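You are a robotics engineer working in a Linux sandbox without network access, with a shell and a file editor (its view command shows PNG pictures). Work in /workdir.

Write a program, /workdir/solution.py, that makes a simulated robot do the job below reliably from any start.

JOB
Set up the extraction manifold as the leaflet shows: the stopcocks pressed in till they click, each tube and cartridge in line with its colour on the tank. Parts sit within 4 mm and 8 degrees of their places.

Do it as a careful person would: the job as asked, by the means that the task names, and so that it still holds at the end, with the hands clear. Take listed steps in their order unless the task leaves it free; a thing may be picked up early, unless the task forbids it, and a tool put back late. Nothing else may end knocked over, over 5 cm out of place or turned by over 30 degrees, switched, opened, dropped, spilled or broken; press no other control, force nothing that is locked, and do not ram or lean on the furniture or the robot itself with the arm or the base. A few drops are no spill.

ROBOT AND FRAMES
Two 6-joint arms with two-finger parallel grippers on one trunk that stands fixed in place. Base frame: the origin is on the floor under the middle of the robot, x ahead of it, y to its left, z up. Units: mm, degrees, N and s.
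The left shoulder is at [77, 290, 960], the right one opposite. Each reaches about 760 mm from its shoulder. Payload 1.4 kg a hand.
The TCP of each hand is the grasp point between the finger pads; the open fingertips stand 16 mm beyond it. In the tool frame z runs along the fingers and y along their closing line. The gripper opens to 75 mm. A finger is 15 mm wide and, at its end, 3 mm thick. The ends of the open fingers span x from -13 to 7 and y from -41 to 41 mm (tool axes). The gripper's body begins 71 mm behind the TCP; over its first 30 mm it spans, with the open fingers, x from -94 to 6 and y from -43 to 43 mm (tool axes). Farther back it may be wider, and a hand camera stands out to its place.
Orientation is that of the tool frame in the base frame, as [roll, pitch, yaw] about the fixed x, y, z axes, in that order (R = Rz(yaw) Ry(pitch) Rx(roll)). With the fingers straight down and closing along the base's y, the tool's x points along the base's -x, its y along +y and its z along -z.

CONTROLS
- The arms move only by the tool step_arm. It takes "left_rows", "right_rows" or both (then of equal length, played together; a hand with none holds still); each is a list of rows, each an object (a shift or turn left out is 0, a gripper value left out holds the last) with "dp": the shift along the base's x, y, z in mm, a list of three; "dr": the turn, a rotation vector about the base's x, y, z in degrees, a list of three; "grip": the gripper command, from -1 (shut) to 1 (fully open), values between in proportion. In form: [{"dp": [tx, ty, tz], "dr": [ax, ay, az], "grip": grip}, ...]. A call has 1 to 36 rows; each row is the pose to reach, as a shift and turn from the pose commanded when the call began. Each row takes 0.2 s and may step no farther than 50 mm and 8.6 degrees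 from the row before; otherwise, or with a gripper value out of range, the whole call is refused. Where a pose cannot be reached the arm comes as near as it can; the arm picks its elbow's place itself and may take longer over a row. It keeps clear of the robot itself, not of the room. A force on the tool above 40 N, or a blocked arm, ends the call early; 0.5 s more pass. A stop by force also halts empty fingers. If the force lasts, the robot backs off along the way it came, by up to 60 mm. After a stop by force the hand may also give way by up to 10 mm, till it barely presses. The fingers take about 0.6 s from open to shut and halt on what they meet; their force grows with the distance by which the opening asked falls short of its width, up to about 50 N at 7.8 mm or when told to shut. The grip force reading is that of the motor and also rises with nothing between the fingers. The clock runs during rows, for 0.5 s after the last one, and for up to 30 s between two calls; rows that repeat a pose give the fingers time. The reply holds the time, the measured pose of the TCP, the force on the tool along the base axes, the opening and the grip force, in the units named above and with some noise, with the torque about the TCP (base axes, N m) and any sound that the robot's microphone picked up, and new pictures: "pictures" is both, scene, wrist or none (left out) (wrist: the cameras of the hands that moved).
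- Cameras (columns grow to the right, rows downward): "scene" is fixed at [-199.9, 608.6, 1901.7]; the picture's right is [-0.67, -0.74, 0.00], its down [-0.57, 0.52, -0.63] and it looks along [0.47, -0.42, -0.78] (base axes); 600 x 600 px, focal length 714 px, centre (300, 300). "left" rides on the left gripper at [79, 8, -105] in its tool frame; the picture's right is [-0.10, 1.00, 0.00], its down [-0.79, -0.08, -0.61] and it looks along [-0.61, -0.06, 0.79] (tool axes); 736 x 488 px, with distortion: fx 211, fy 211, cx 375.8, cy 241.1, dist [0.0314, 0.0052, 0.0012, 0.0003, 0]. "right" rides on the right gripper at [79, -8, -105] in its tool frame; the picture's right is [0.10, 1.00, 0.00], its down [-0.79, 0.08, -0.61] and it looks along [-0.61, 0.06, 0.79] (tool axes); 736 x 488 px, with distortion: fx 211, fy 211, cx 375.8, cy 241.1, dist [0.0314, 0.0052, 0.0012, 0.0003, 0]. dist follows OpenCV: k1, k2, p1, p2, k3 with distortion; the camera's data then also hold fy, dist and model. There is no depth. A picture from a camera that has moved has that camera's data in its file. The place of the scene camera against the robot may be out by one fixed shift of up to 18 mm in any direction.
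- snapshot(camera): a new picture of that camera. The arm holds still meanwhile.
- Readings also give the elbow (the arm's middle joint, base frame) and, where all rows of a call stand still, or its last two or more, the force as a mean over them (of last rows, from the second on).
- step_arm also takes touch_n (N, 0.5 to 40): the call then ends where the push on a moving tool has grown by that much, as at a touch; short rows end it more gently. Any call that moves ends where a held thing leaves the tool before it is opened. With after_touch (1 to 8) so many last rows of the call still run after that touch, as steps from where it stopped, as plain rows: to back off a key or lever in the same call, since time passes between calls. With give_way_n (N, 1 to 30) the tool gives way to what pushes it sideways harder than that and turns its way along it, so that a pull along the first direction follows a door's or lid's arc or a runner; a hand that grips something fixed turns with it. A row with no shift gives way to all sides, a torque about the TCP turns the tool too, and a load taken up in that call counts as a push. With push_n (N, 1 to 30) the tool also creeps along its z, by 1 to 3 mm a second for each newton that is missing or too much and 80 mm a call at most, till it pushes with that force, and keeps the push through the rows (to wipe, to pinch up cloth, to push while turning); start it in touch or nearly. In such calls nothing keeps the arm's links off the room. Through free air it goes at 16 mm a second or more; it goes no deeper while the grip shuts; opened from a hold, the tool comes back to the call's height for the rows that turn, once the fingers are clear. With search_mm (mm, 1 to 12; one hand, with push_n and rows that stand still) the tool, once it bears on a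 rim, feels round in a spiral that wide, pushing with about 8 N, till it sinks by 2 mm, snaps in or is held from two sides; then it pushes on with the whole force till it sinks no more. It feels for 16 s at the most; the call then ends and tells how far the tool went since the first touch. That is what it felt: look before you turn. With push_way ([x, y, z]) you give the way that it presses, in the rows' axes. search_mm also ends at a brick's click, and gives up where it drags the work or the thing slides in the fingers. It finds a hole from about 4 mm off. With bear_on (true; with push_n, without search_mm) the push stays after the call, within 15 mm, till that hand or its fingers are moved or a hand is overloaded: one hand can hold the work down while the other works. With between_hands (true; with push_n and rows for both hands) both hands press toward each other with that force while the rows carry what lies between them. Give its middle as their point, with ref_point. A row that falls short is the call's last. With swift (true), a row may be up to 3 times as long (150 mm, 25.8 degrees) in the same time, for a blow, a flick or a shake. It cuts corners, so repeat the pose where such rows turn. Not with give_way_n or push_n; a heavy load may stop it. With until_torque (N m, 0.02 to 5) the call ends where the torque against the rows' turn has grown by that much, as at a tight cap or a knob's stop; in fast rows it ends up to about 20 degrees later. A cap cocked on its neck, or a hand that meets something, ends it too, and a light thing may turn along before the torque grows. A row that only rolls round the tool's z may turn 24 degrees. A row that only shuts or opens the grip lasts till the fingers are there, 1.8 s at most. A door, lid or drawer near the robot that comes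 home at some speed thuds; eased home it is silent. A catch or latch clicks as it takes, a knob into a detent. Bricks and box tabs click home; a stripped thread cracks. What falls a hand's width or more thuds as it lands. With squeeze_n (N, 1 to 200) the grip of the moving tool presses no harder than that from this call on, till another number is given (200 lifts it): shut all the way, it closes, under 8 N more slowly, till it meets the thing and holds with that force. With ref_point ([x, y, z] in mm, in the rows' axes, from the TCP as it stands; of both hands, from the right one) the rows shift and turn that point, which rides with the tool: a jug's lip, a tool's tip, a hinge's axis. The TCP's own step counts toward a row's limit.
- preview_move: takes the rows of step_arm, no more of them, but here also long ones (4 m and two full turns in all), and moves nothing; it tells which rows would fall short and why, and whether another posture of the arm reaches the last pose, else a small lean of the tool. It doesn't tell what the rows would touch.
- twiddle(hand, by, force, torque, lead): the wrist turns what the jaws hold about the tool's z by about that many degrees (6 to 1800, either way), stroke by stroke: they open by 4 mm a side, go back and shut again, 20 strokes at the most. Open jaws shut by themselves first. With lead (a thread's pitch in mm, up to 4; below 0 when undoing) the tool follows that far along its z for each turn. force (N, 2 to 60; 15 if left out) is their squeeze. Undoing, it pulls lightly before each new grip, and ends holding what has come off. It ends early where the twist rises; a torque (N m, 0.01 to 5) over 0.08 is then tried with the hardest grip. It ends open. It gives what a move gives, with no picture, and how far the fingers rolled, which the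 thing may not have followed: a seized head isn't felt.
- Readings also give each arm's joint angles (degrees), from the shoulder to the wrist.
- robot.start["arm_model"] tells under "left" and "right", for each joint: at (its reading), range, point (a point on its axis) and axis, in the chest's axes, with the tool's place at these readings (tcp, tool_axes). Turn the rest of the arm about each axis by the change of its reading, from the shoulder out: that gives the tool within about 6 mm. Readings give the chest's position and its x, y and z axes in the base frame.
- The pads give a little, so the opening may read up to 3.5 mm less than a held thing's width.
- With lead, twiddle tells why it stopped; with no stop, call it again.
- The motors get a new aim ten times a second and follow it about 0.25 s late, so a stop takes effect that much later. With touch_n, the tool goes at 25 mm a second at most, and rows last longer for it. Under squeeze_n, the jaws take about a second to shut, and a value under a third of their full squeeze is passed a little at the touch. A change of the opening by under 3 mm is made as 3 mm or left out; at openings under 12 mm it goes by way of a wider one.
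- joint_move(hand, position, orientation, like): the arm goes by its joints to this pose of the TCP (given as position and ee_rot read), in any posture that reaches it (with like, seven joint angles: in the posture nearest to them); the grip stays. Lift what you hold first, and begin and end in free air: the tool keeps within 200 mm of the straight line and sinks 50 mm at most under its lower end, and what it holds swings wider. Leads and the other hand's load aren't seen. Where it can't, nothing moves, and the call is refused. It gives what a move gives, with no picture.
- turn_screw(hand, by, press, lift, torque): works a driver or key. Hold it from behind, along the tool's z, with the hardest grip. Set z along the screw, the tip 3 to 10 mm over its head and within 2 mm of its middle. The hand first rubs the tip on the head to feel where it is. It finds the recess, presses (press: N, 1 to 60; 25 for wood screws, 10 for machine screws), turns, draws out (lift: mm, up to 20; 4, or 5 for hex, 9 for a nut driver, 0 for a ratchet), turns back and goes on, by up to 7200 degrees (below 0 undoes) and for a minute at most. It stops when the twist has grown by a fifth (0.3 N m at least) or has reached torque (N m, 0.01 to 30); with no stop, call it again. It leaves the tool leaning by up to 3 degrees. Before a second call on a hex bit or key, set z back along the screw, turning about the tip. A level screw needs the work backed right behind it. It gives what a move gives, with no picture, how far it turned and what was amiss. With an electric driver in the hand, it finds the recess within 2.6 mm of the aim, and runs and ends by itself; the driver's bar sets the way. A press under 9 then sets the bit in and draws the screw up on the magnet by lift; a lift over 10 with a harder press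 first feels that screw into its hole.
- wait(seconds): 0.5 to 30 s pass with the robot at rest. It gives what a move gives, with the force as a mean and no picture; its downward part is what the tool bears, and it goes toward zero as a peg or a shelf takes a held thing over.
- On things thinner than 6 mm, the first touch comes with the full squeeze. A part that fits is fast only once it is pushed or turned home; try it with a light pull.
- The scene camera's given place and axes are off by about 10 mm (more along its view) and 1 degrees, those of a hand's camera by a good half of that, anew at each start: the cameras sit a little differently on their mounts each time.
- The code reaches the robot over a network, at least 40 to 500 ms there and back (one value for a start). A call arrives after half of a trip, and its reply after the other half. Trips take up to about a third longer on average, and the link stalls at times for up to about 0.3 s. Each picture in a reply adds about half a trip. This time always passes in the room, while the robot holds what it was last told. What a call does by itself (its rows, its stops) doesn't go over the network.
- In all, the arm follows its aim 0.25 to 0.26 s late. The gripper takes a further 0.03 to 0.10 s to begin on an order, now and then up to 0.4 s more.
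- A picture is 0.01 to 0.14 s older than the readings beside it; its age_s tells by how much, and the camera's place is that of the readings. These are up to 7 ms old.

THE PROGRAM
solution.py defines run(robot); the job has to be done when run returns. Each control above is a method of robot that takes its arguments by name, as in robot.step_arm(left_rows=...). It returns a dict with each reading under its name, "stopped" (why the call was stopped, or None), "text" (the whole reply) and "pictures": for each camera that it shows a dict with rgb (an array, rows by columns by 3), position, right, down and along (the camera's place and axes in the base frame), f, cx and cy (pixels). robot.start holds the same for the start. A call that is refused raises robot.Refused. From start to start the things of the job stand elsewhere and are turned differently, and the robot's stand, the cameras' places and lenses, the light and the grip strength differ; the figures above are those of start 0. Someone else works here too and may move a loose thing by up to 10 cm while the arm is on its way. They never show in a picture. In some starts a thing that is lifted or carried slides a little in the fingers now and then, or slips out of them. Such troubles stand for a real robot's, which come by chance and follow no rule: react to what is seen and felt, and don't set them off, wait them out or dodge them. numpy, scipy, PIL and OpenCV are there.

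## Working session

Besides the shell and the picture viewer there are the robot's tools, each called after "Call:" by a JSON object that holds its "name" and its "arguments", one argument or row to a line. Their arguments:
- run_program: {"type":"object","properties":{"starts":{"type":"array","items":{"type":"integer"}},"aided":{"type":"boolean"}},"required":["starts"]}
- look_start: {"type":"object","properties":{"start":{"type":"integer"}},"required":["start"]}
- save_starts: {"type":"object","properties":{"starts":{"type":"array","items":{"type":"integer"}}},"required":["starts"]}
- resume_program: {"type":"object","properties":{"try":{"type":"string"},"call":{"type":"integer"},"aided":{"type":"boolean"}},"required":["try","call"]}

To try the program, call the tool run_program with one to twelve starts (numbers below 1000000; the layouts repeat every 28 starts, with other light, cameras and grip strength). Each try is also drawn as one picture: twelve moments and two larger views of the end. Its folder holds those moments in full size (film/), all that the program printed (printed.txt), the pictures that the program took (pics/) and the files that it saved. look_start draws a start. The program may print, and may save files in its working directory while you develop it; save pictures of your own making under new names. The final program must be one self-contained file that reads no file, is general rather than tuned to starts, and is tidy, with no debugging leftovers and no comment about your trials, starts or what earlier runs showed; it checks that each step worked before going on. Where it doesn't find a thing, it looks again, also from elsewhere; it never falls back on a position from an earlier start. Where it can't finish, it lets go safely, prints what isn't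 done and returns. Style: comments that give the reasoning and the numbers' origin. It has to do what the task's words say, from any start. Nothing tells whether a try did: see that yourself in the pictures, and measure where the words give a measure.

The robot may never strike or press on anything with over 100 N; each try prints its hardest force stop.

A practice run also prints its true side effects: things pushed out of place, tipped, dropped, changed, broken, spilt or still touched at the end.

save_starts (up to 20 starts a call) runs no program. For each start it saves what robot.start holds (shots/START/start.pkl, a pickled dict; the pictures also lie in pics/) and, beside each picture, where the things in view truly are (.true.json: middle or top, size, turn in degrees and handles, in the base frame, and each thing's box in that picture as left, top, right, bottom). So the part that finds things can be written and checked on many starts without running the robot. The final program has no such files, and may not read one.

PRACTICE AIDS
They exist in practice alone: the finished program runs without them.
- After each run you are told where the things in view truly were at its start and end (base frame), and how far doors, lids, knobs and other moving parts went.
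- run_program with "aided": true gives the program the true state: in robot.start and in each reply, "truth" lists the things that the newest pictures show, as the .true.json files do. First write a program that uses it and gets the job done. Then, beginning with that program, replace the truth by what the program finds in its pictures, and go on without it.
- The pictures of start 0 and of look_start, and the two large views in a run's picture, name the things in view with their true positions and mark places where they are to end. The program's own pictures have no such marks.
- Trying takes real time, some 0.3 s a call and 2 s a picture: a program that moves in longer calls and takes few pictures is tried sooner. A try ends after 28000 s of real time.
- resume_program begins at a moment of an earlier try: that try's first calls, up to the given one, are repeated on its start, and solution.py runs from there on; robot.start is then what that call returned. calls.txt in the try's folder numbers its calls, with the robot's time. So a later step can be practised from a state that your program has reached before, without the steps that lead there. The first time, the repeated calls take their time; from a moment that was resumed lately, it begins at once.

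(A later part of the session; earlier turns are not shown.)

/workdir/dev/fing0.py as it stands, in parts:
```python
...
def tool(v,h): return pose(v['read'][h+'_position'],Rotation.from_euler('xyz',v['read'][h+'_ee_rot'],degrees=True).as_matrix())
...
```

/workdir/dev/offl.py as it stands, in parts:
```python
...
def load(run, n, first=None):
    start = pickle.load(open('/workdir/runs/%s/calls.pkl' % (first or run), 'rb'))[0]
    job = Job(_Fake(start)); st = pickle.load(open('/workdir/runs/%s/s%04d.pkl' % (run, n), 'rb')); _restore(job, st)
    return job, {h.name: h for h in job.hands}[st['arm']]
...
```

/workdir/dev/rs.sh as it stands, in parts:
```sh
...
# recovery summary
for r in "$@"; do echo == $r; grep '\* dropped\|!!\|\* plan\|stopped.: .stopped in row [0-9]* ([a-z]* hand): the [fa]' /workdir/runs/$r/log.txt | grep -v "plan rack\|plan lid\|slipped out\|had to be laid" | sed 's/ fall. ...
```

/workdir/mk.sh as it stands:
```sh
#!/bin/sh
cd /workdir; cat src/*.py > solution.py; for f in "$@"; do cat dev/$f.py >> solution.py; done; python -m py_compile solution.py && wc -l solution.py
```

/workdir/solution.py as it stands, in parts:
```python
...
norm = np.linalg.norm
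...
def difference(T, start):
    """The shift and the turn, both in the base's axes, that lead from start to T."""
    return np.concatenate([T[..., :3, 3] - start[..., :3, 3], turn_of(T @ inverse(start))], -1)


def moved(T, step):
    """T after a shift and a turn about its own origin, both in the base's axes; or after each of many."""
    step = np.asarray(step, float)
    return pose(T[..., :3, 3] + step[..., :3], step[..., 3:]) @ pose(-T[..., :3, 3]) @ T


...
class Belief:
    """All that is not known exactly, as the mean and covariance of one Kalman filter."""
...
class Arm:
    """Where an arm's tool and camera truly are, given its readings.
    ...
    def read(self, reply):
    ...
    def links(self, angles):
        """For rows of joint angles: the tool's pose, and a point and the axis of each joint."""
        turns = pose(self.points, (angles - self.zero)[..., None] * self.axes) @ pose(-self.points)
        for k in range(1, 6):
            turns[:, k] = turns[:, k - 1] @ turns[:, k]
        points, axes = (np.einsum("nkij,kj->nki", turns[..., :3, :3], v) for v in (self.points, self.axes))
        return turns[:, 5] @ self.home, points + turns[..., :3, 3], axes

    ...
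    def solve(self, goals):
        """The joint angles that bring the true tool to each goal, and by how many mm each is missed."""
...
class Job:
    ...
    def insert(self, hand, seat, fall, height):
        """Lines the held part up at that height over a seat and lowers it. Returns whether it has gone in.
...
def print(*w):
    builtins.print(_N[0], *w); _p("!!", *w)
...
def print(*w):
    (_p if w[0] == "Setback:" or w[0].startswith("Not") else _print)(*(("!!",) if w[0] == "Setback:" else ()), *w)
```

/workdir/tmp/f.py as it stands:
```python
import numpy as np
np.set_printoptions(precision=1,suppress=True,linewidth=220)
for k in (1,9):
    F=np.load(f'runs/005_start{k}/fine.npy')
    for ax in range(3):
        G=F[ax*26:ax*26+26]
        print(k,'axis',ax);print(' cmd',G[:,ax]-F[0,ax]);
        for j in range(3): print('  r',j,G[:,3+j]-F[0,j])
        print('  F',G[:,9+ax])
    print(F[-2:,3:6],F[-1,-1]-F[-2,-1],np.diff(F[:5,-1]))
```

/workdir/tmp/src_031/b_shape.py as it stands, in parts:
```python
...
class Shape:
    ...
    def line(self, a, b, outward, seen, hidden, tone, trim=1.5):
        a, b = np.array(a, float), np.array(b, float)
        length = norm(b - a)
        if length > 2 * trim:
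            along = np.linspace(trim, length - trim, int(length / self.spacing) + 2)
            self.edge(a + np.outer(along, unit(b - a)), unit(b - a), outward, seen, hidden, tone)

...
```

```bash
cd /workdir/runs; for s in 2 6 11 19; do echo "== $s"; grep -n -E "^[0-9]* \* press (True|False)" 033_start$s/log.txt | cut -d: -f2 | while read n rest; do awk -v n=$n '$1>=n-3 && $1<=n+1' 033_start$s/log.txt | grep step | cut -c1-215 | sed "s/  */ /g; s/('EXTRA', //; s/stopped in row//"; echo; done; done | head -120
```

```text
== 2
400 step l 5 [-8.9 2.4 -3.2] [0.7 2.2 0. ] -> [557.7, 177.4, 889.8] F [5.4, -1.6, 32.7] w 11.3 59.8 
401 step l 5 [ 0.7 0.7 -2.2] [ 0.2 -0.1 -0.1] -> [558.1, 178.7, 889.0] F [3.8, -1.3, 35.7] w 11.3 60.1 
402 step l 3 [ 8.2 -3.1 5.4] [-0.9 -2.1 0. ] -> [558.3, 176.8, 890.4] F [-1.6, -0.1, 27.8] w 11.3 59.7 
403 step l 19 [ 69.1 -22.6 48.5] [ -6.6 -17.9 -0.7] -> [566.8, 173.3, 907.3] F [0.2, -0.7, -1.3] w 11.3 60.1 
404 step l 2 [0. 0. 0.] [0. 0. 0.] -> [567.0, 173.5, 905.9] F [4.5, -0.7, 0.3] w 28.1 0.0 

465 step l 5 [-7.3 2.8 -2.7] [0.7 1.7 0. ] -> [553.4, 120.6, 882.7] F [1.1, -0.9, 31.3] w 11.3 60.0 
466 step l 5 [-1.1 0.1 1. ] [ 0. 0.2 -0. ] -> [562.9, 114.6, 897.8] F [-0.4, -0.2, 11.3] w 11.3 59.9 
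467 step l 3 [ 8.4 -2.9 1.6] [-0.7 -1.9 0. ] -> [563.9, 115.6, 897.2] F [-11.0, 3.9, 13.7] w 11.3 60.1 
468 step l 19 [ 99.5 -39.2 65.9] [-10. -25. -0.6] -> [651.0, 86.8, 932.9] F [-4.3, 3.0, -3.8] w 11.3 60.2 
469 step l 2 [0. 0. 0.] [0. 0. 0.] -> [658.7, 80.5, 945.9] F [-0.9, 1.1, -0.7] w 28.4 0.2 

526 step r 5 [-3.6 -3.3 -3.8] [-0.7 1. -0.1] -> [565.1, -32.5, 857.7] F [4.6, 2.3, 12.4] w 11.0 59.8 
527 step r 5 [-3.1 -2.1 -0.9] [-0.4 0.7 -0.1] -> [564.5, -32.9, 856.9] F [6.9, 2.3, 13.3] w 11.0 60.3 
528 step r 3 [6.6 5.4 4.7] [ 1.1 -1.7 0.1] -> [565.7, -32.3, 858.1] F [8.2, 1.8, 13.2] w 11.0 59.9 
529 step r 10 [86.5 44.6 77.7] [ 11.6 -23.7 -1.1] -> [605.8, -7.4, 905.8] F [0.4, -0.3, -1.7] w 11.0 59.7 
530 step r 2 [0. 0. 0.] [0. 0. 0.] -> [606.6, -6.5, 906.4] F [3.7, 1.7, 0.2] w 28.1 0.1 

== 6
511 step l 5 [-1.2 1.1 -2.3] [ 0.4 0.3 -0. ] -> [571.1, 157.8, 894.1] F [6.3, -1.6, 32.7] w 11.2 50.9 
512 step l 5 [-2.7 1.4 -2.5] [ 0.4 0.7 -0. ] -> [571.1, 157.7, 893.3] F [5.9, -0.5, 36.1] w 11.2 51.1 
513 step l 3 [ 3.9 -2.4 4.8] [-0.8 -1. 0.1] -> [571.3, 158.1, 894.3] F [3.7, -1.4, 30.6] w 11.2 51.0 
514 step l 19 [ 86.6 -32.5 60.7] [ -9.2 -22.2 -1.5] -> [578.8, 153.9, 911.1] F [-3.3, 0.2, -1.3] w 11.2 50.9 
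515 step l 2 [0. 0. 0.] [0. 0. 0.] -> [578.7, 154.4, 909.4] F [3.3, -0.7, -0.2] w 28.2 0.1 

567 step r 5 [-7.7 -5.5 -6.2] [-1.4 2.1 0.2] -> [560.7, 100.9, 907.4] F [1.1, 1.1, 21.2] w 11.2 50.8 
568 step r 5 [-8.2 -5.2 -6.7] [-1.3 2.2 0.2] -> [559.0, 101.1, 903.8] F [6.0, 5.5, 22.4] w 11.2 51.0 
569 step r 3 [16. 10.7 12.9] [ 2.7 -4.3 -0.5] -> [560.6, 101.4, 910.8] F [2.1, 0.5, 22.6] w 11.2 51.3 
570 step r 14 [64.6 44.3 79. ] [ 13.8 -19.3 -2.9] -> [567.9, 102.7, 924.7] F [-0.7, 0.2, 4.1] w 11.2 50.2 
571 step r 2 [0. 0. 0.] [0. 0. 0.] -> [567.5, 102.1, 922.5] F [0.4, 0.8, 0.2] w 22.2 0.0 

623 step r 5 [-9.3 -5.3 -5.9] [-1.3 2.3 0. ] -> [556.8, 2.4, 901.4] F [6.9, 4.3, 28.1] w 11.2 51.1 {'heard': 'snap'})
624 step r 5 [-4.3 -1.7 -3.5] [-0.4 1.1 0. ] -> [556.0, 3.4, 901.1] F [6.6, 3.8, 29.2] w 11.2 51.2 
625 step r 3 [13.6 7. 9.4] [ 1.7 -3.4 -0.1] -> [557.2, 3.6, 902.9] F [4.8, 2.7, 23.5] w 11.2 51.1 
626 step r 17 [78.7 42.6 74.1] [ 11.5 -21.3 -0.8] -> [563.8, 4.2, 921.5] F [-2.9, -2.1, -2.0] w 11.2 50.7 
627 step r 2 [0. 0. 0.] [0. 0. 0.] -> [563.7, 4.3, 921.6] F [3.5, 2.6, 0.3] w 28.4 0.1 

== 11
663 step l 5 [-3.9 2.3 -2.9] [ 0.7 0.9 -0. ] -> [532.5, 169.0, 889.8] F [5.3, -2.7, 29.2] w 11.2 54.3 
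664 step l 5 [-3. 1.2 -2.6] [ 0.4 0.7 -0.1] -> [532.1, 168.8, 888.7] F [4.2, -1.2, 34.1] w 11.2 53.8 
665 step l 3 [ 6.9 -3.5 5.5] [-1.1 -1.7 0.1] -> [532.4, 168.8, 890.1] F [3.7, -1.6, 26.0] w 11.2 54.2 
666 step l 18 [ 70.5 -29.3 45.4] [ -8.5 -17.7 -1.2] -> [539.9, 165.4, 903.5] F [-2.7, 0.7, -1.6] w 11.2 54.1 
667 step l 2 [0. 0. 0.] [0. 0. 0.] -> [539.8, 165.1, 903.5] F [0.3, -0.6, 0.0] w 28.1 0.1 

723 step r 5 [-9.8 -7.4 -8. ] [-1.7 2.7 0.2] -> [523.8, 95.0, 885.1] F [2.2, 0.7, 24.4] w 11.4 54.0 
724 step r 5 [-4.6 -3.3 -1.9] [-0.6 1.1 -0. ] -> [534.6, 99.6, 901.7] F [-3.5, -4.0, 6.7] w 11.4 54.3 {'stopped': ' 5 (right hand): the arm was blocked; the commanded pose is now the me
725 step r 3 [16.6 11.3 13.9] [ 2.6 -4.5 -0.4] -> [536.2, 99.7, 902.1] F [-11.1, -6.5, 7.2] w 11.4 54.2 
726 step r 3 [-9.1 -8.2 6.6] [-1.5 1.9 -0.5] -> [533.8, 98.4, 905.0] F [1.1, 1.3, -0.2] w 11.4 53.9 
727 step r 2 [0. 0. 0.] [0. 0. 0.] -> [532.0, 97.5, 904.9] F [-0.2, -0.7, -0.6] w 19.5 0.1 

906 step l 5 [-5.7 3.6 -2.7] [ 0.7 1.5 -0. ] -> [514.6, 13.2, 886.2] F [0.7, 0.0, 32.9] w 11.2 54.3 
907 step l 5 [-4.1 2.6 -2.2] [0.5 1.1 0. ] -> [514.6, 14.0, 885.6] F [3.5, -2.4, 36.9] w 11.2 54.0 
908 step l 3 [ 9.8 -6.2 4.9] [-1.3 -2.7 0. ] -> [515.3, 13.8, 887.1] F [1.7, 0.5, 30.0] w 11.2 53.9 
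909 step l 19 [ 78.2 -30.1 57.9] [ -6.5 -21.8 2.1] -> [522.6, 9.6, 903.1] F [-3.0, 2.6, -2.3] w 11.2 53.8 
910 step l 2 [0. 0. 0.] [0. 0. 0.] -> [523.8, 9.6, 904.3] F [-1.9, 2.0, -0.3] w 28.1 0.0 

== 19
708 step l 5 [-6.4 1.1 -2.8] [0.6 1.7 0.2] -> [398.8, 396.6, 808.8] F [5.0, -0.9, 30.9] w 11.3 54.7 
709 step l 5 [-4.9 -0.6 -1.7] [0.1 1.2 0.1] -> [398.7, 396.4, 808.2] F [4.9, 1.2, 35.6] w 11.3 54.6 
710 step l 3 [11.3 -0.5 4.5] [-0.7 -2.9 -0.3] -> [399.4, 395.6, 809.0] F [3.9, 0.4, 31.2] w 11.3 55.4 
711 step l 18 [93.1 18.4 56. ] [ 2.9 -25.2 -4.7] -> [408.8, 395.7, 821.1] F [1.5, 0.1, 1.7] w 11.3 55.3 
712 step l 2 [0. 0. 0.] [0. 0. 0.] -> [408.7, 395.4, 820.3] F [-0.5, -0.7, 1.3] w 22.4 0.0 

761 step r 5 [-6.1 -9.9 -9. ] [-2.5 1.6 0.2] -> [413.2, 288.8, 810.7] F [4.7, 7.9, 20.5] w 11.1 55.0 
762 step r 5 [-1.4 -0.3 0.6] [0.2 0.3 0.1] -> [411.6, 289.5, 811.1] F [5.0, 7.1, 19.9] w 11.1 55.0 
763 step r 3 [ 7.5 10.2 8.3] [ 2.2 -1.9 -0.3] -> [413.0, 289.4, 811.8] F [-0.2, 0.4, 19.1] w 11.3 55.4 
764 step r 13 [43.6 66.3 89.2] [ 19.9 -12.5 -2. ] -> [419.0, 292.8, 826.0] F [-0.6, -2.4, 0.8] w 11.1 55.0 
765 step r 2 [0. 0. 0.] [0. 0. 0.] -> [418.1, 293.4, 825.9] F [0.9, 1.6, 0.6] w 28.1 0.1 
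```

```bash
cd /workdir; ./mk.sh >/dev/null; cd dev; export OMP_NUM_THREADS=1 OPENBLAS_NUM_THREADS=1; cat > t74.py <<'E'
import pickle,glob,re,numpy as np,sys
sys.path.insert(0,'/workdir')
import solution as S
from scipy.spatial.transform import Rotation as R
np.set_printoptions(precision=2,suppress=True,linewidth=200)
rows=[]
for d in sorted(glob.glob('/workdir/runs/030_start*')):
    st,calls=pickle.load(open(d+'/calls.pkl','rb')); log=open(d+'/log.txt').read()
    for m in re.finditer(r'^(\d+) \* press (True|False|feel)',log,re.M):
        n=int(m.group(1)); c=calls[n-1]; h='left' if 'left_rows' in c[1] else 'right'; rr=c[1][h+'_rows']; k=len(rr)-2
        arm=S.Arm(S.Belief(),h,st); A=None
        for j in range(n-2-k,n):
            r=calls[j][2]; arm.read(r); tool,pts,ax=arm.links(arm.angles[None]); T=tool[0]
            tau=np.cross(ax[0],T[:3,3]-pts[0])@arm.force/1000; tm=ax[0]@np.array(r[h+'_wrist_torque'])
            if A is None: A=T.copy(); t0=tau; m0=tm; q0=arm.angles.copy(); q=q0.copy(); continue
            s=calls[j][1][h+'_rows'][-1]; A=S.moved(A,np.r_[s['dp'],s['dr']])
            for _ in range(12):
                tl,p,a=arm.links(q[None]); J=np.concatenate([np.cross(np.radians(a[0]),tl[0,:3,3]-p[0]),a[0]],1).T
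                q=q+0.8*np.linalg.solve(J,S.difference(A,tl[0]))
            e=[S.difference(arm.links((arm.angles-np.degrees(t/arm.STIFFNESS))[None])[0][0],arm.links((q0-np.degrees(u/arm.STIFFNESS))[None])[0][0])-S.difference(A,arm.links(q0[None])[0][0]) for t,u in ((tau,t0),(tau+tm,t0+m0))]
            rows.append(np.r_[np.radians(q-arm.angles),tau-t0,tm-m0,e[0],e[1],j==n-1,np.linalg.norm(A[:3,3]-T[:3,3])])
rows=np.array(rows); print(len(rows))
for i in range(6):
    t=rows[:,6+i]+rows[:,12+i]; K=-(t@rows[:,i])/(rows[:,i]@rows[:,i]); print(i,'K',K.round(1),'res',np.std(t+K*rows[:,i]).round(3),'range',np.abs(t).max().round(2))
for name,sel in (('end',rows[:,30]==1),('deep',rows[:,31]>90),('mid',(rows[:,31]<40)&(rows[:,30]==0))):
    print(name,sel.sum(),'force only',rows[sel,18:24].mean(0),rows[sel,18:24].std(0),' with torque',rows[sel,24:30].mean(0),rows[sel,24:30].std(0),np.linalg.norm(rows[sel,24:27],axis=1).max())
E
python t74.py
```

```text
1137
0 K -2.8 res 0.266 range 1.1
1 K 345.0 res 1.799 range 18.18
2 K 261.9 res 2.929 range 14.13
3 K 11.2 res 0.81 range 5.7
4 K 11.3 res 0.091 range 1.22
5 K 7.1 res 0.06 range 0.28
end 85 force only [11.46  5.33 10.23  1.61 -3.15 -0.22] [19.72 14.6  16.3   4.12  5.24  0.51]  with torque [10.1   4.9   9.2   1.42 -2.78 -0.1 ] [18.87 13.84 15.43  3.88  5.    0.55] 67.9137076759744
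deep 72 force only [-15.06 -11.13  -6.44  -2.35   3.13  -0.13] [12.9  13.98 12.34  3.7   3.47  0.29]  with torque [-20.25 -13.76  -8.69  -2.96   4.47   0.03] [12.07 14.4  11.7   3.73  3.26  0.31] 70.08618876278251
mid 523 force only [ 5.03  0.63  1.99  0.22 -1.35 -0.03] [18.26 11.89 12.66  3.21  4.69  0.29]  with torque [ 3.84  0.44  1.34  0.16 -1.02  0.02] [17.79 11.58 12.34  3.12  4.57  0.32] 68.01562127662048
```

```bash
cd /workdir/dev; export OMP_NUM_THREADS=1 OPENBLAS_NUM_THREADS=1; sed -e 's/t0=tau; m0=tm;/t0=0*tau; m0=0*tm;/' t74.py > t75.py; cat >> t75.py <<'E'
import cv2
im=np.full((600,900,3),255,np.uint8)
for r in rows:
    cv2.circle(im,(int(100+np.degrees(r[3])*30),int(480+70*(r[9]+r[15]))),2,(0,0,255) if r[30] else (255,0,0),-1)
cv2.line(im,(100,0),(100,600),(0,0,0)); cv2.line(im,(0,480),(900,480),(0,0,0)); cv2.imwrite('/workdir/tmp/s0.png',im)
E
python t75.py
```

```text
1137
0 K -6.7 res 0.191 range 1.08
1 K 395.4 res 1.996 range 17.77
2 K 308.9 res 2.842 range 13.0
3 K 12.6 res 0.466 range 5.36
4 K 12.1 res 0.083 range 1.34
5 K 4.2 res 0.044 range 0.21
end 85 force only [ 3.23  2.8   3.01  0.89 -0.91 -0.12] [16.48 11.69 14.34  3.27  4.41  0.47]  with torque [ 2.7   2.58  2.59  0.79 -0.76 -0.06] [15.99 11.3  13.73  3.14  4.27  0.51] 40.97480497830898
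deep 72 force only [-19.05 -14.11 -13.1   -3.26   4.43  -0.02] [ 7.93 10.64  4.92  2.47  1.86  0.29]  with torque [-23.33 -16.36 -14.32  -3.74   5.5    0.1 ] [ 7.22 10.89  5.15  2.53  1.69  0.35] 55.058262591589205
mid 523 force only [-4.   -1.57 -5.11 -0.4   1.07  0.07] [12.16  8.06  8.33  2.12  3.08  0.27]  with torque [-4.44 -1.58 -5.25 -0.39  1.19  0.05] [11.76  7.87  8.06  2.07  2.97  0.3 ] 40.71637216301122
```

View /workdir/tmp/s0.png

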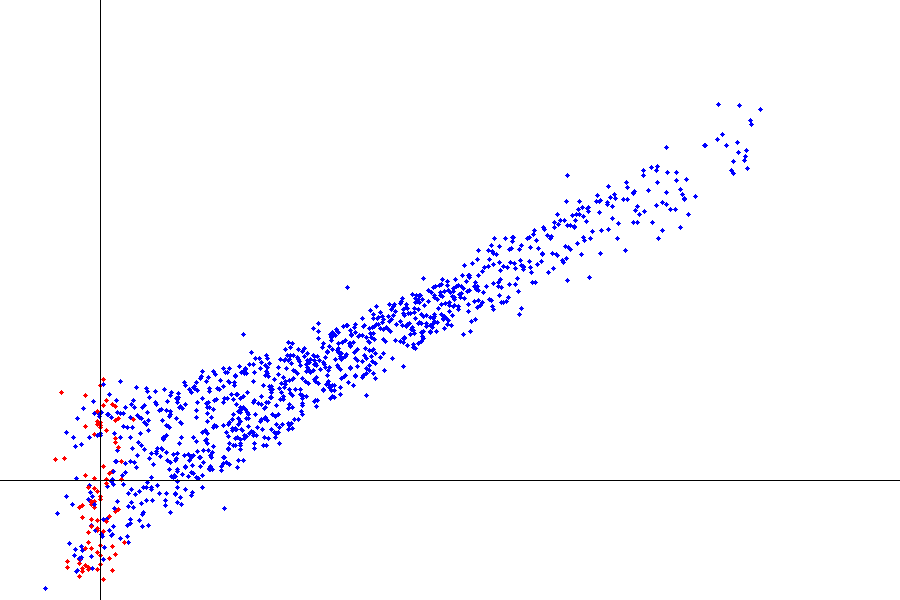

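```bash
cd /workdir/dev; export OMP_NUM_THREADS=1 OPENBLAS_NUM_THREADS=1; cat > t76.py <<'E'
import pickle,glob,re,numpy as np,sys
sys.path.insert(0,'/workdir')
import solution as S
np.set_printoptions(precision=1,suppress=True,linewidth=200)
out=[]
for d in sorted(glob.glob('/workdir/runs/0[23]*_start*')):
    try: st,calls=pickle.load(open(d+'/calls.pkl','rb')); log=open(d+'/log.txt').read()
    except Exception: continue
    for m in re.finditer(r'^(\d+) \* press (True|False|feel)',log,re.M):
        n=int(m.group(1)); h='left' if 'left_rows' in calls[n-1][1] else 'right'; R=lambda j:calls[j][1].get(h+'_rows',[])
        push=lambda j:len(R(j))==5 and R(j)[2]==R(j)[3]==R(j)[4] and abs(R(j)[0]['dp'][2]*3-R(j)[2]['dp'][2])<1e-6
        e=n-1
        while not push(e) and e>n-4: e-=1
        if not push(e): continue
        b=e
        while push(b): b-=1
        arm=S.Arm(S.Belief(),h,st); arm.read(calls[b][2]); A=arm.reading
        for j in range(b+1,e+1+('033' in d)):
            s=R(j)[-1]; A=S.moved(A,np.r_[s['dp'],s['dr']]); arm.read(calls[j][2])
            de=np.linalg.norm((A-arm.reading)[:3,3]); ac=np.linalg.norm(arm.force@arm.reading[:3,:2])
            out.append((round(de-7*ac),d[-14:],j+1,round(de),round(ac,1),bool(calls[j][2]['stopped']),j>e))
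out.sort(reverse=True); print(len(out))
for o in out[:16]: print(o)
E
python t76.py
```

```text
5947
(115, 'uns/033_start2', 467, 124, np.float64(1.3), False, True)
(85, 'uns/033_start2', 466, 132, np.float64(6.7), False, False)
(85, 'ns/033_start11', 725, 111, np.float64(3.8), False, True)
(51, 'ns/025_start12', 406, 111, np.float64(8.6), False, False)
(51, 'ns/025_start12', 405, 101, np.float64(7.0), False, False)
(33, 'ns/025_start12', 404, 81, np.float64(6.9), False, False)
(24, 's/028_start204', 1036, 31, np.float64(1.0), False, False)
(23, 's/028_start204', 1037, 41, np.float64(2.7), False, False)
(19, 's/030_start213', 731, 21, np.float64(0.3), False, False)
(18, 's/028_start204', 682, 42, np.float64(3.4), False, False)
(16, 's/030_start221', 469, 23, np.float64(1.0), False, False)
(16, 's/028_start202', 582, 24, np.float64(1.2), False, False)
(16, 's/026_start162', 674, 19, np.float64(0.3), False, False)
(16, 's/026_start144', 507, 27, np.float64(1.5), False, False)
(16, 's/026_start140', 717, 24, np.float64(1.2), False, False)
(16, 'ns/029_start12', 313, 17, np.float64(0.2), False, False)
```

```bash
cd /workdir; ls; wc -l src/*.py; cat mk.sh; cat dev/mk15.sh
```

```text
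__pycache__
dev
mk.sh
pics
runs
shots
solution.py
src
start0
tmp
    92 src/a_head.py
   247 src/b_shape.py
   157 src/c_things.py
   560 src/d_world.py
   213 src/e_hand.py
   623 src/f_job.py
  1892 total
#!/bin/sh
cd /workdir; cat src/*.py > solution.py; for f in "$@"; do cat dev/$f.py >> solution.py; done; python -m py_compile solution.py && wc -l solution.py
cd /workdir; ./mk.sh debug ex15; sed -i 's|/ 126, norm(offset\[3:\]) / 27,|/ LIM[0], norm(offset[3:]) / LIM[1],|; s|if self.held.clicked or share > 1|if (self.held.clicked and (LIM[0] < 130 or most < 20)) or share > 1|' solution.py
```

```bash
cd /workdir; cat src/e_hand.py
```

```text
# ---------------------------------------------------------------- moving the hands

def hand_pose(position, heading, tilt):
    """The tool with its fingers leaning from straight down by tilt toward heading, and closing level."""
    return pose(position, np.multiply.outer(heading, Z)) @ pose(degrees=np.multiply.outer(180 - np.array(tilt), Y))


def between(start, end, spacing):
    """Poses along the straight way from start to end, at most that many mm, or a quarter as many degrees, apart."""
    step = difference(end, start)
    count = int(max(norm(step[:3]), 4 * norm(step[3:])) / spacing) + 1
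    return moved(start, np.outer(np.arange(1, count + 1) / count, step))


class Hand(Arm):
    """An arm that moves its true tool, as the filter knows it, and keeps off the things that are known."""

    # A straight elbow has to swing far for a millimetre, which jerks the hand. This slack keeps it bent by 28 degrees.
    SLACK = 16

    def __init__(self, robot, world, name):
        super().__init__(world.belief, name, robot.start)
        self.robot, self.world = robot, world
        self.side = 1 if name == "left" else -1
        self.other, self.calibrated = None, False
        self.fingers = Thing(world, "fingers", finger_shape(self.width))
        self.gripper = Thing(world, "gripper", gripper_shape())
        for part in (self.fingers, self.gripper):
            part.parent, part.found = self, True
        self.finger_skin, self.gripper_skin = finger_shape(0.02).skin(4), self.gripper.shape.skin(14)

    def send(self, steps, width=None, **options):
        grip = {} if width is None else {"grip": float(np.clip(2 * width / OPEN - 1, -1, 1))}
        rows = [{"dp": step[:3].tolist(), "dr": step[3:].tolist(), **grip} for step in np.array(steps, float)]
        reply = self.robot.step_arm(**{self.name + "_rows": rows}, **options)
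        for hand in (self, self.other):
            hand.read(reply)
        self.fingers.shape = finger_shape(self.width)
        part = self.held
        if part and self.width < part.girth / 2:
            self.held, self.load = None, 0
            part.lose()
            raise Setback(f"the {part.name} has slipped out of the fingers")
        # A sound is told with the next reply, which may be to a call of the other hand.
        if self.world.last_gripped and any(sound in str(reply.get("heard")) for sound in ("snap", "click")):
            self.world.last_gripped.clicked = True
        return reply

    def move(self, steps, **options):
        """Plays rows in free air. Returns whether the robot has held the arm back for the other one's sake.

        It keeps the forearms farther apart than the hands are planned to be. The other hand then draws aside."""
        reply, other = self.send(steps, **options), self.other
        if reply["stopped"]:
            raise Setback(f"the {self.name} hand has met something on its way")
        crowded = "would meet the other arm" in reply["text"] and not other.held
        if crowded:
            other.send(np.outer((0.5, 1), np.r_[30 * other.side * Y - 20 * other.reading[:3, 2], 0, 0, 0]))
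        return crowded

    def grip(self, width, **options):
        return self.send(np.zeros((2, 6)), width, **options)

    def steps_to(self, goals):
        """The rows that lead to these true poses. They count from the reading, so the arm's present sag is kept."""
        readings = inverse(self.error(self.solve(goals)[0])) @ moved(goals, -self.belief.mean[self.rest])
        return difference(readings, self.reading)

    def eased(self, goal):
        """The goal, or if that would stretch the arm too far, the goal leant back about the held part's foot."""
        foot = pose((inverse(self.pose()) @ self.held.pose())[:3, 3]) if self.held else np.eye(4)
        axis = unit(np.cross(goal[:3, 3] - self.points[0], Z))
        for _ in range(3):
            lack = self.SLACK - self.slack(goal[None])[0]
            # The wrist is some 260 mm from the foot, so a degree gains 4.5 mm.
            if 0.5 < lack < np.inf:
                goal = moved(goal @ foot, np.r_[0, 0, 0, axis * lack / 4.5]) @ inverse(foot)
        return goal

    def go(self, goal, pace=25, **options):
        """Straight to a pose, at that many mm a row."""
        goal = self.eased(goal)
        for _ in range(8):
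            way = between(self.pose(), goal, pace)
            if not self.move(self.steps_to(way[:36]), **options) and len(way) <= 36:
                return

    def nudge(self, T, step):
        """Shifts and turns the pose T, which rides with the tool. Two more rows let the joints stop creeping."""
        start = self.pose()
        steps = self.steps_to(between(start, self.eased(moved(T, step) @ inverse(T) @ start), 5)[:34])
        self.move(np.vstack([steps, steps[-1], steps[-1]]))
        # In free air the joints' friction reads as up to 15 N.
        if norm(self.force) > 22:
            self.send(np.outer(np.arange(1, 6), 4 * np.r_[unit(self.force), 0, 0, 0]))
            raise Setback(f"the {self.name} hand pushes on something")

    def settle(self, goal, within):
        """The joints stick and slip by about 1 mm, so this repeats small moves till one of them ends near enough."""
        force = self.force
        for _ in range(6):
            step = difference(self.eased(goal), self.pose())
            # The joints' friction changes the force's reading by some 5 N. A change of 12 N is a push on something.
            if (norm(step[:2]) < within and abs(step[2]) < 1 + within and norm(step[3:]) < 0.5 + within / 2
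                    or norm(self.force - force) > 12):
                return
            self.nudge(self.pose(), 0.7 * step)

    def press(self, most):
        """Pushes straight down, harder and harder till the held part clicks in or that force is reached, and eases off.

        The wrist is twenty times as soft as the elbow, so a hand that is just sent lower pushes along its slant and
        tips the tank. Instead each joint is aimed off by what its share of an upright force takes."""
        angles, (tool, points, axes) = self.angles, self.links(self.angles[None])
        give = np.degrees(np.cross(axes[0], tool[0, :3, 3] - points[0]) / 1000 / self.STIFFNESS[:, None])
        aims, readings, demand = [tool[0]] * 3, [self.reading], np.zeros(3)
        for force in np.arange(0, most, 2.0):
            demand += 2 * Z + (0.2, 0.2, 0.4) * (force * Z - self.force)
            offset = difference(self.links((angles - give @ demand)[None])[0][0], tool[0])
            # With its aim some 135 mm or 29 degrees away the arm counts as blocked, and at 40 N it stops.
            share = max(norm(offset[:3]) / 126, norm(offset[3:]) / 27, 1)
            aim = moved(tool[0], offset / share)
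            reply = self.send(np.outer([1 / 3, 2 / 3, 1, 1, 1], difference(aim, aims[0])))
            # An aim that the arm has not taken up must not be undone.
            if reply["stopped"] or "out of reach" in reply["text"]:
                break
            aims.insert(0, aim)
            readings.insert(0, self.reading)
            if self.held.clicked or share > 1 or norm(self.force) > 34:
                break
        if not reply["stopped"] or "blocked" in reply["stopped"]:
            self.ease_off(np.array(aims), readings, bool(reply["stopped"]))

    def ease_off(self, aims, readings, blocked):
        """Takes a push back the way it came, given its aims and readings from the last to the first.

        A blocked arm takes its reading as its aim, and between two calls it does so unannounced. Going all the way back
        would then drag the tank along, so two steps come first: an aim still 70 mm away pushes with well over 8 N."""
        trial = difference(aims[[1, 2, 2]], aims[0])
        self.send(trial)
        if blocked or self.force[2] < 8 and norm(difference(aims[2], aims[-1])[:3]) > 70:
            self.send(np.outer((0.5, 1, 1), difference(readings[-1], moved(readings[0], trial[-1]))))
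        else:
            self.send(difference(aims[2:], aims[2]))

    def skin(self, width):
        apart = np.sign(self.finger_skin[:, 1:2]) * width / 2 * Y
        return np.vstack([self.finger_skin + apart, self.gripper_skin])

    def travel(self, goal, width=None, descend=True):
        """Straight, or else up, across and down: the lowest way on which hand and load pass everything by 15 mm."""
        here, obstacles = self.pose(), self.world.obstacles(self)
        points = self.skin(max(self.width, width or 0))
        if self.held:
            points = np.vstack([points, apply(inverse(here) @ self.held.pose(), self.held.shape.skin(12))])
        for level in min(here[2, 3], goal[2, 3]) + np.arange(0, 400, 12):
            up, over = (self.eased(raised(T, max(level - T[2, 3], 0))) for T in (here, goal))
            way = np.concatenate([up[None], between(up, over, 15)])
            room = clearance(way, points, obstacles, 15)
            # Where an end of it lies between things, the way may narrow toward that end, down to 6 mm.
            needs = [max(room[end] - 1, 6) + 0.25 * norm(way[:, :3, 3] - way[end, :3, 3], axis=1) for end in (0, -1)]
            if (room >= np.minimum(np.minimum(*needs), 15)).all():
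                break
        else:
            raise Setback(f"the {self.name} hand finds no free way")
        for leg, grip in ((up, None), (over, width), (goal if descend else over, None)):
            if norm(difference(leg, self.pose())) > 5 or grip:
                self.go(leg, width=grip)

    def opening(self, part, span, T):
        """The opening that leaves the fingers most room at T, toward that span of the part and toward all else."""
        obstacles = self.world.obstacles(self, part)
        return span + 2 * max((3.5, 5, 6.5, 8), key=lambda gap: (
            clearance(T[None], self.skin(span + 2 * gap), obstacles, gap)[0] + gap / 4))

    def let_go(self, part):
        """Opens the fingers and draws them 40 mm back along themselves.

        That way is as free as the grasp was. Going up, they might catch under a cartridge's rim."""
        self.grip(self.opening(part, part.girth, self.pose()))
        self.go(self.pose() @ pose(-40 * Z), 6)

    def picture(self):
        self.last = self.world.see(self, self.send(np.zeros((1, 6)), pictures="wrist")["pictures"][self.name])
        return self.last

    def look(self, *sought):
        """Takes a picture, searches it for the sought things, and learns from all that it shows.

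        Returns for each thing in view the share of its outline that is borne out."""
        picture, world = self.picture(), self.world
        found = [thing for thing in sought if world.seek(self, picture, thing)]
        shares = world.absorb(self, picture, skip=[member for thing in found for member in world.family(thing)])
        # The small parts show few edges; their colour in its place proves as much.
        for part, shown in world.read_marks(self, picture).items():
            shares[part] = max(shares.get(part, 0), int(shown))
        return shares | dict.fromkeys(found, 1)

    def calibrate(self):
        """Finds the camera's true mount from the outline of the open fingers. Returns whether it has."""
        picture, prior = self.picture(), self.belief.mean
        for shift in grid((0, -6, 6), (0, -6, 6)):
            self.belief.mean = prior.copy()
            self.belief.mean[self.mount][:2] += shift
            cov, tally = self.world.fit(self, picture, [self.fingers], prior, 10)
            due, agree = tally[self.fingers]
            if agree > 0.85 * due:
                self.belief.cov, self.calibrated = cov, True
                return True
        self.belief.mean = prior
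        return False
```

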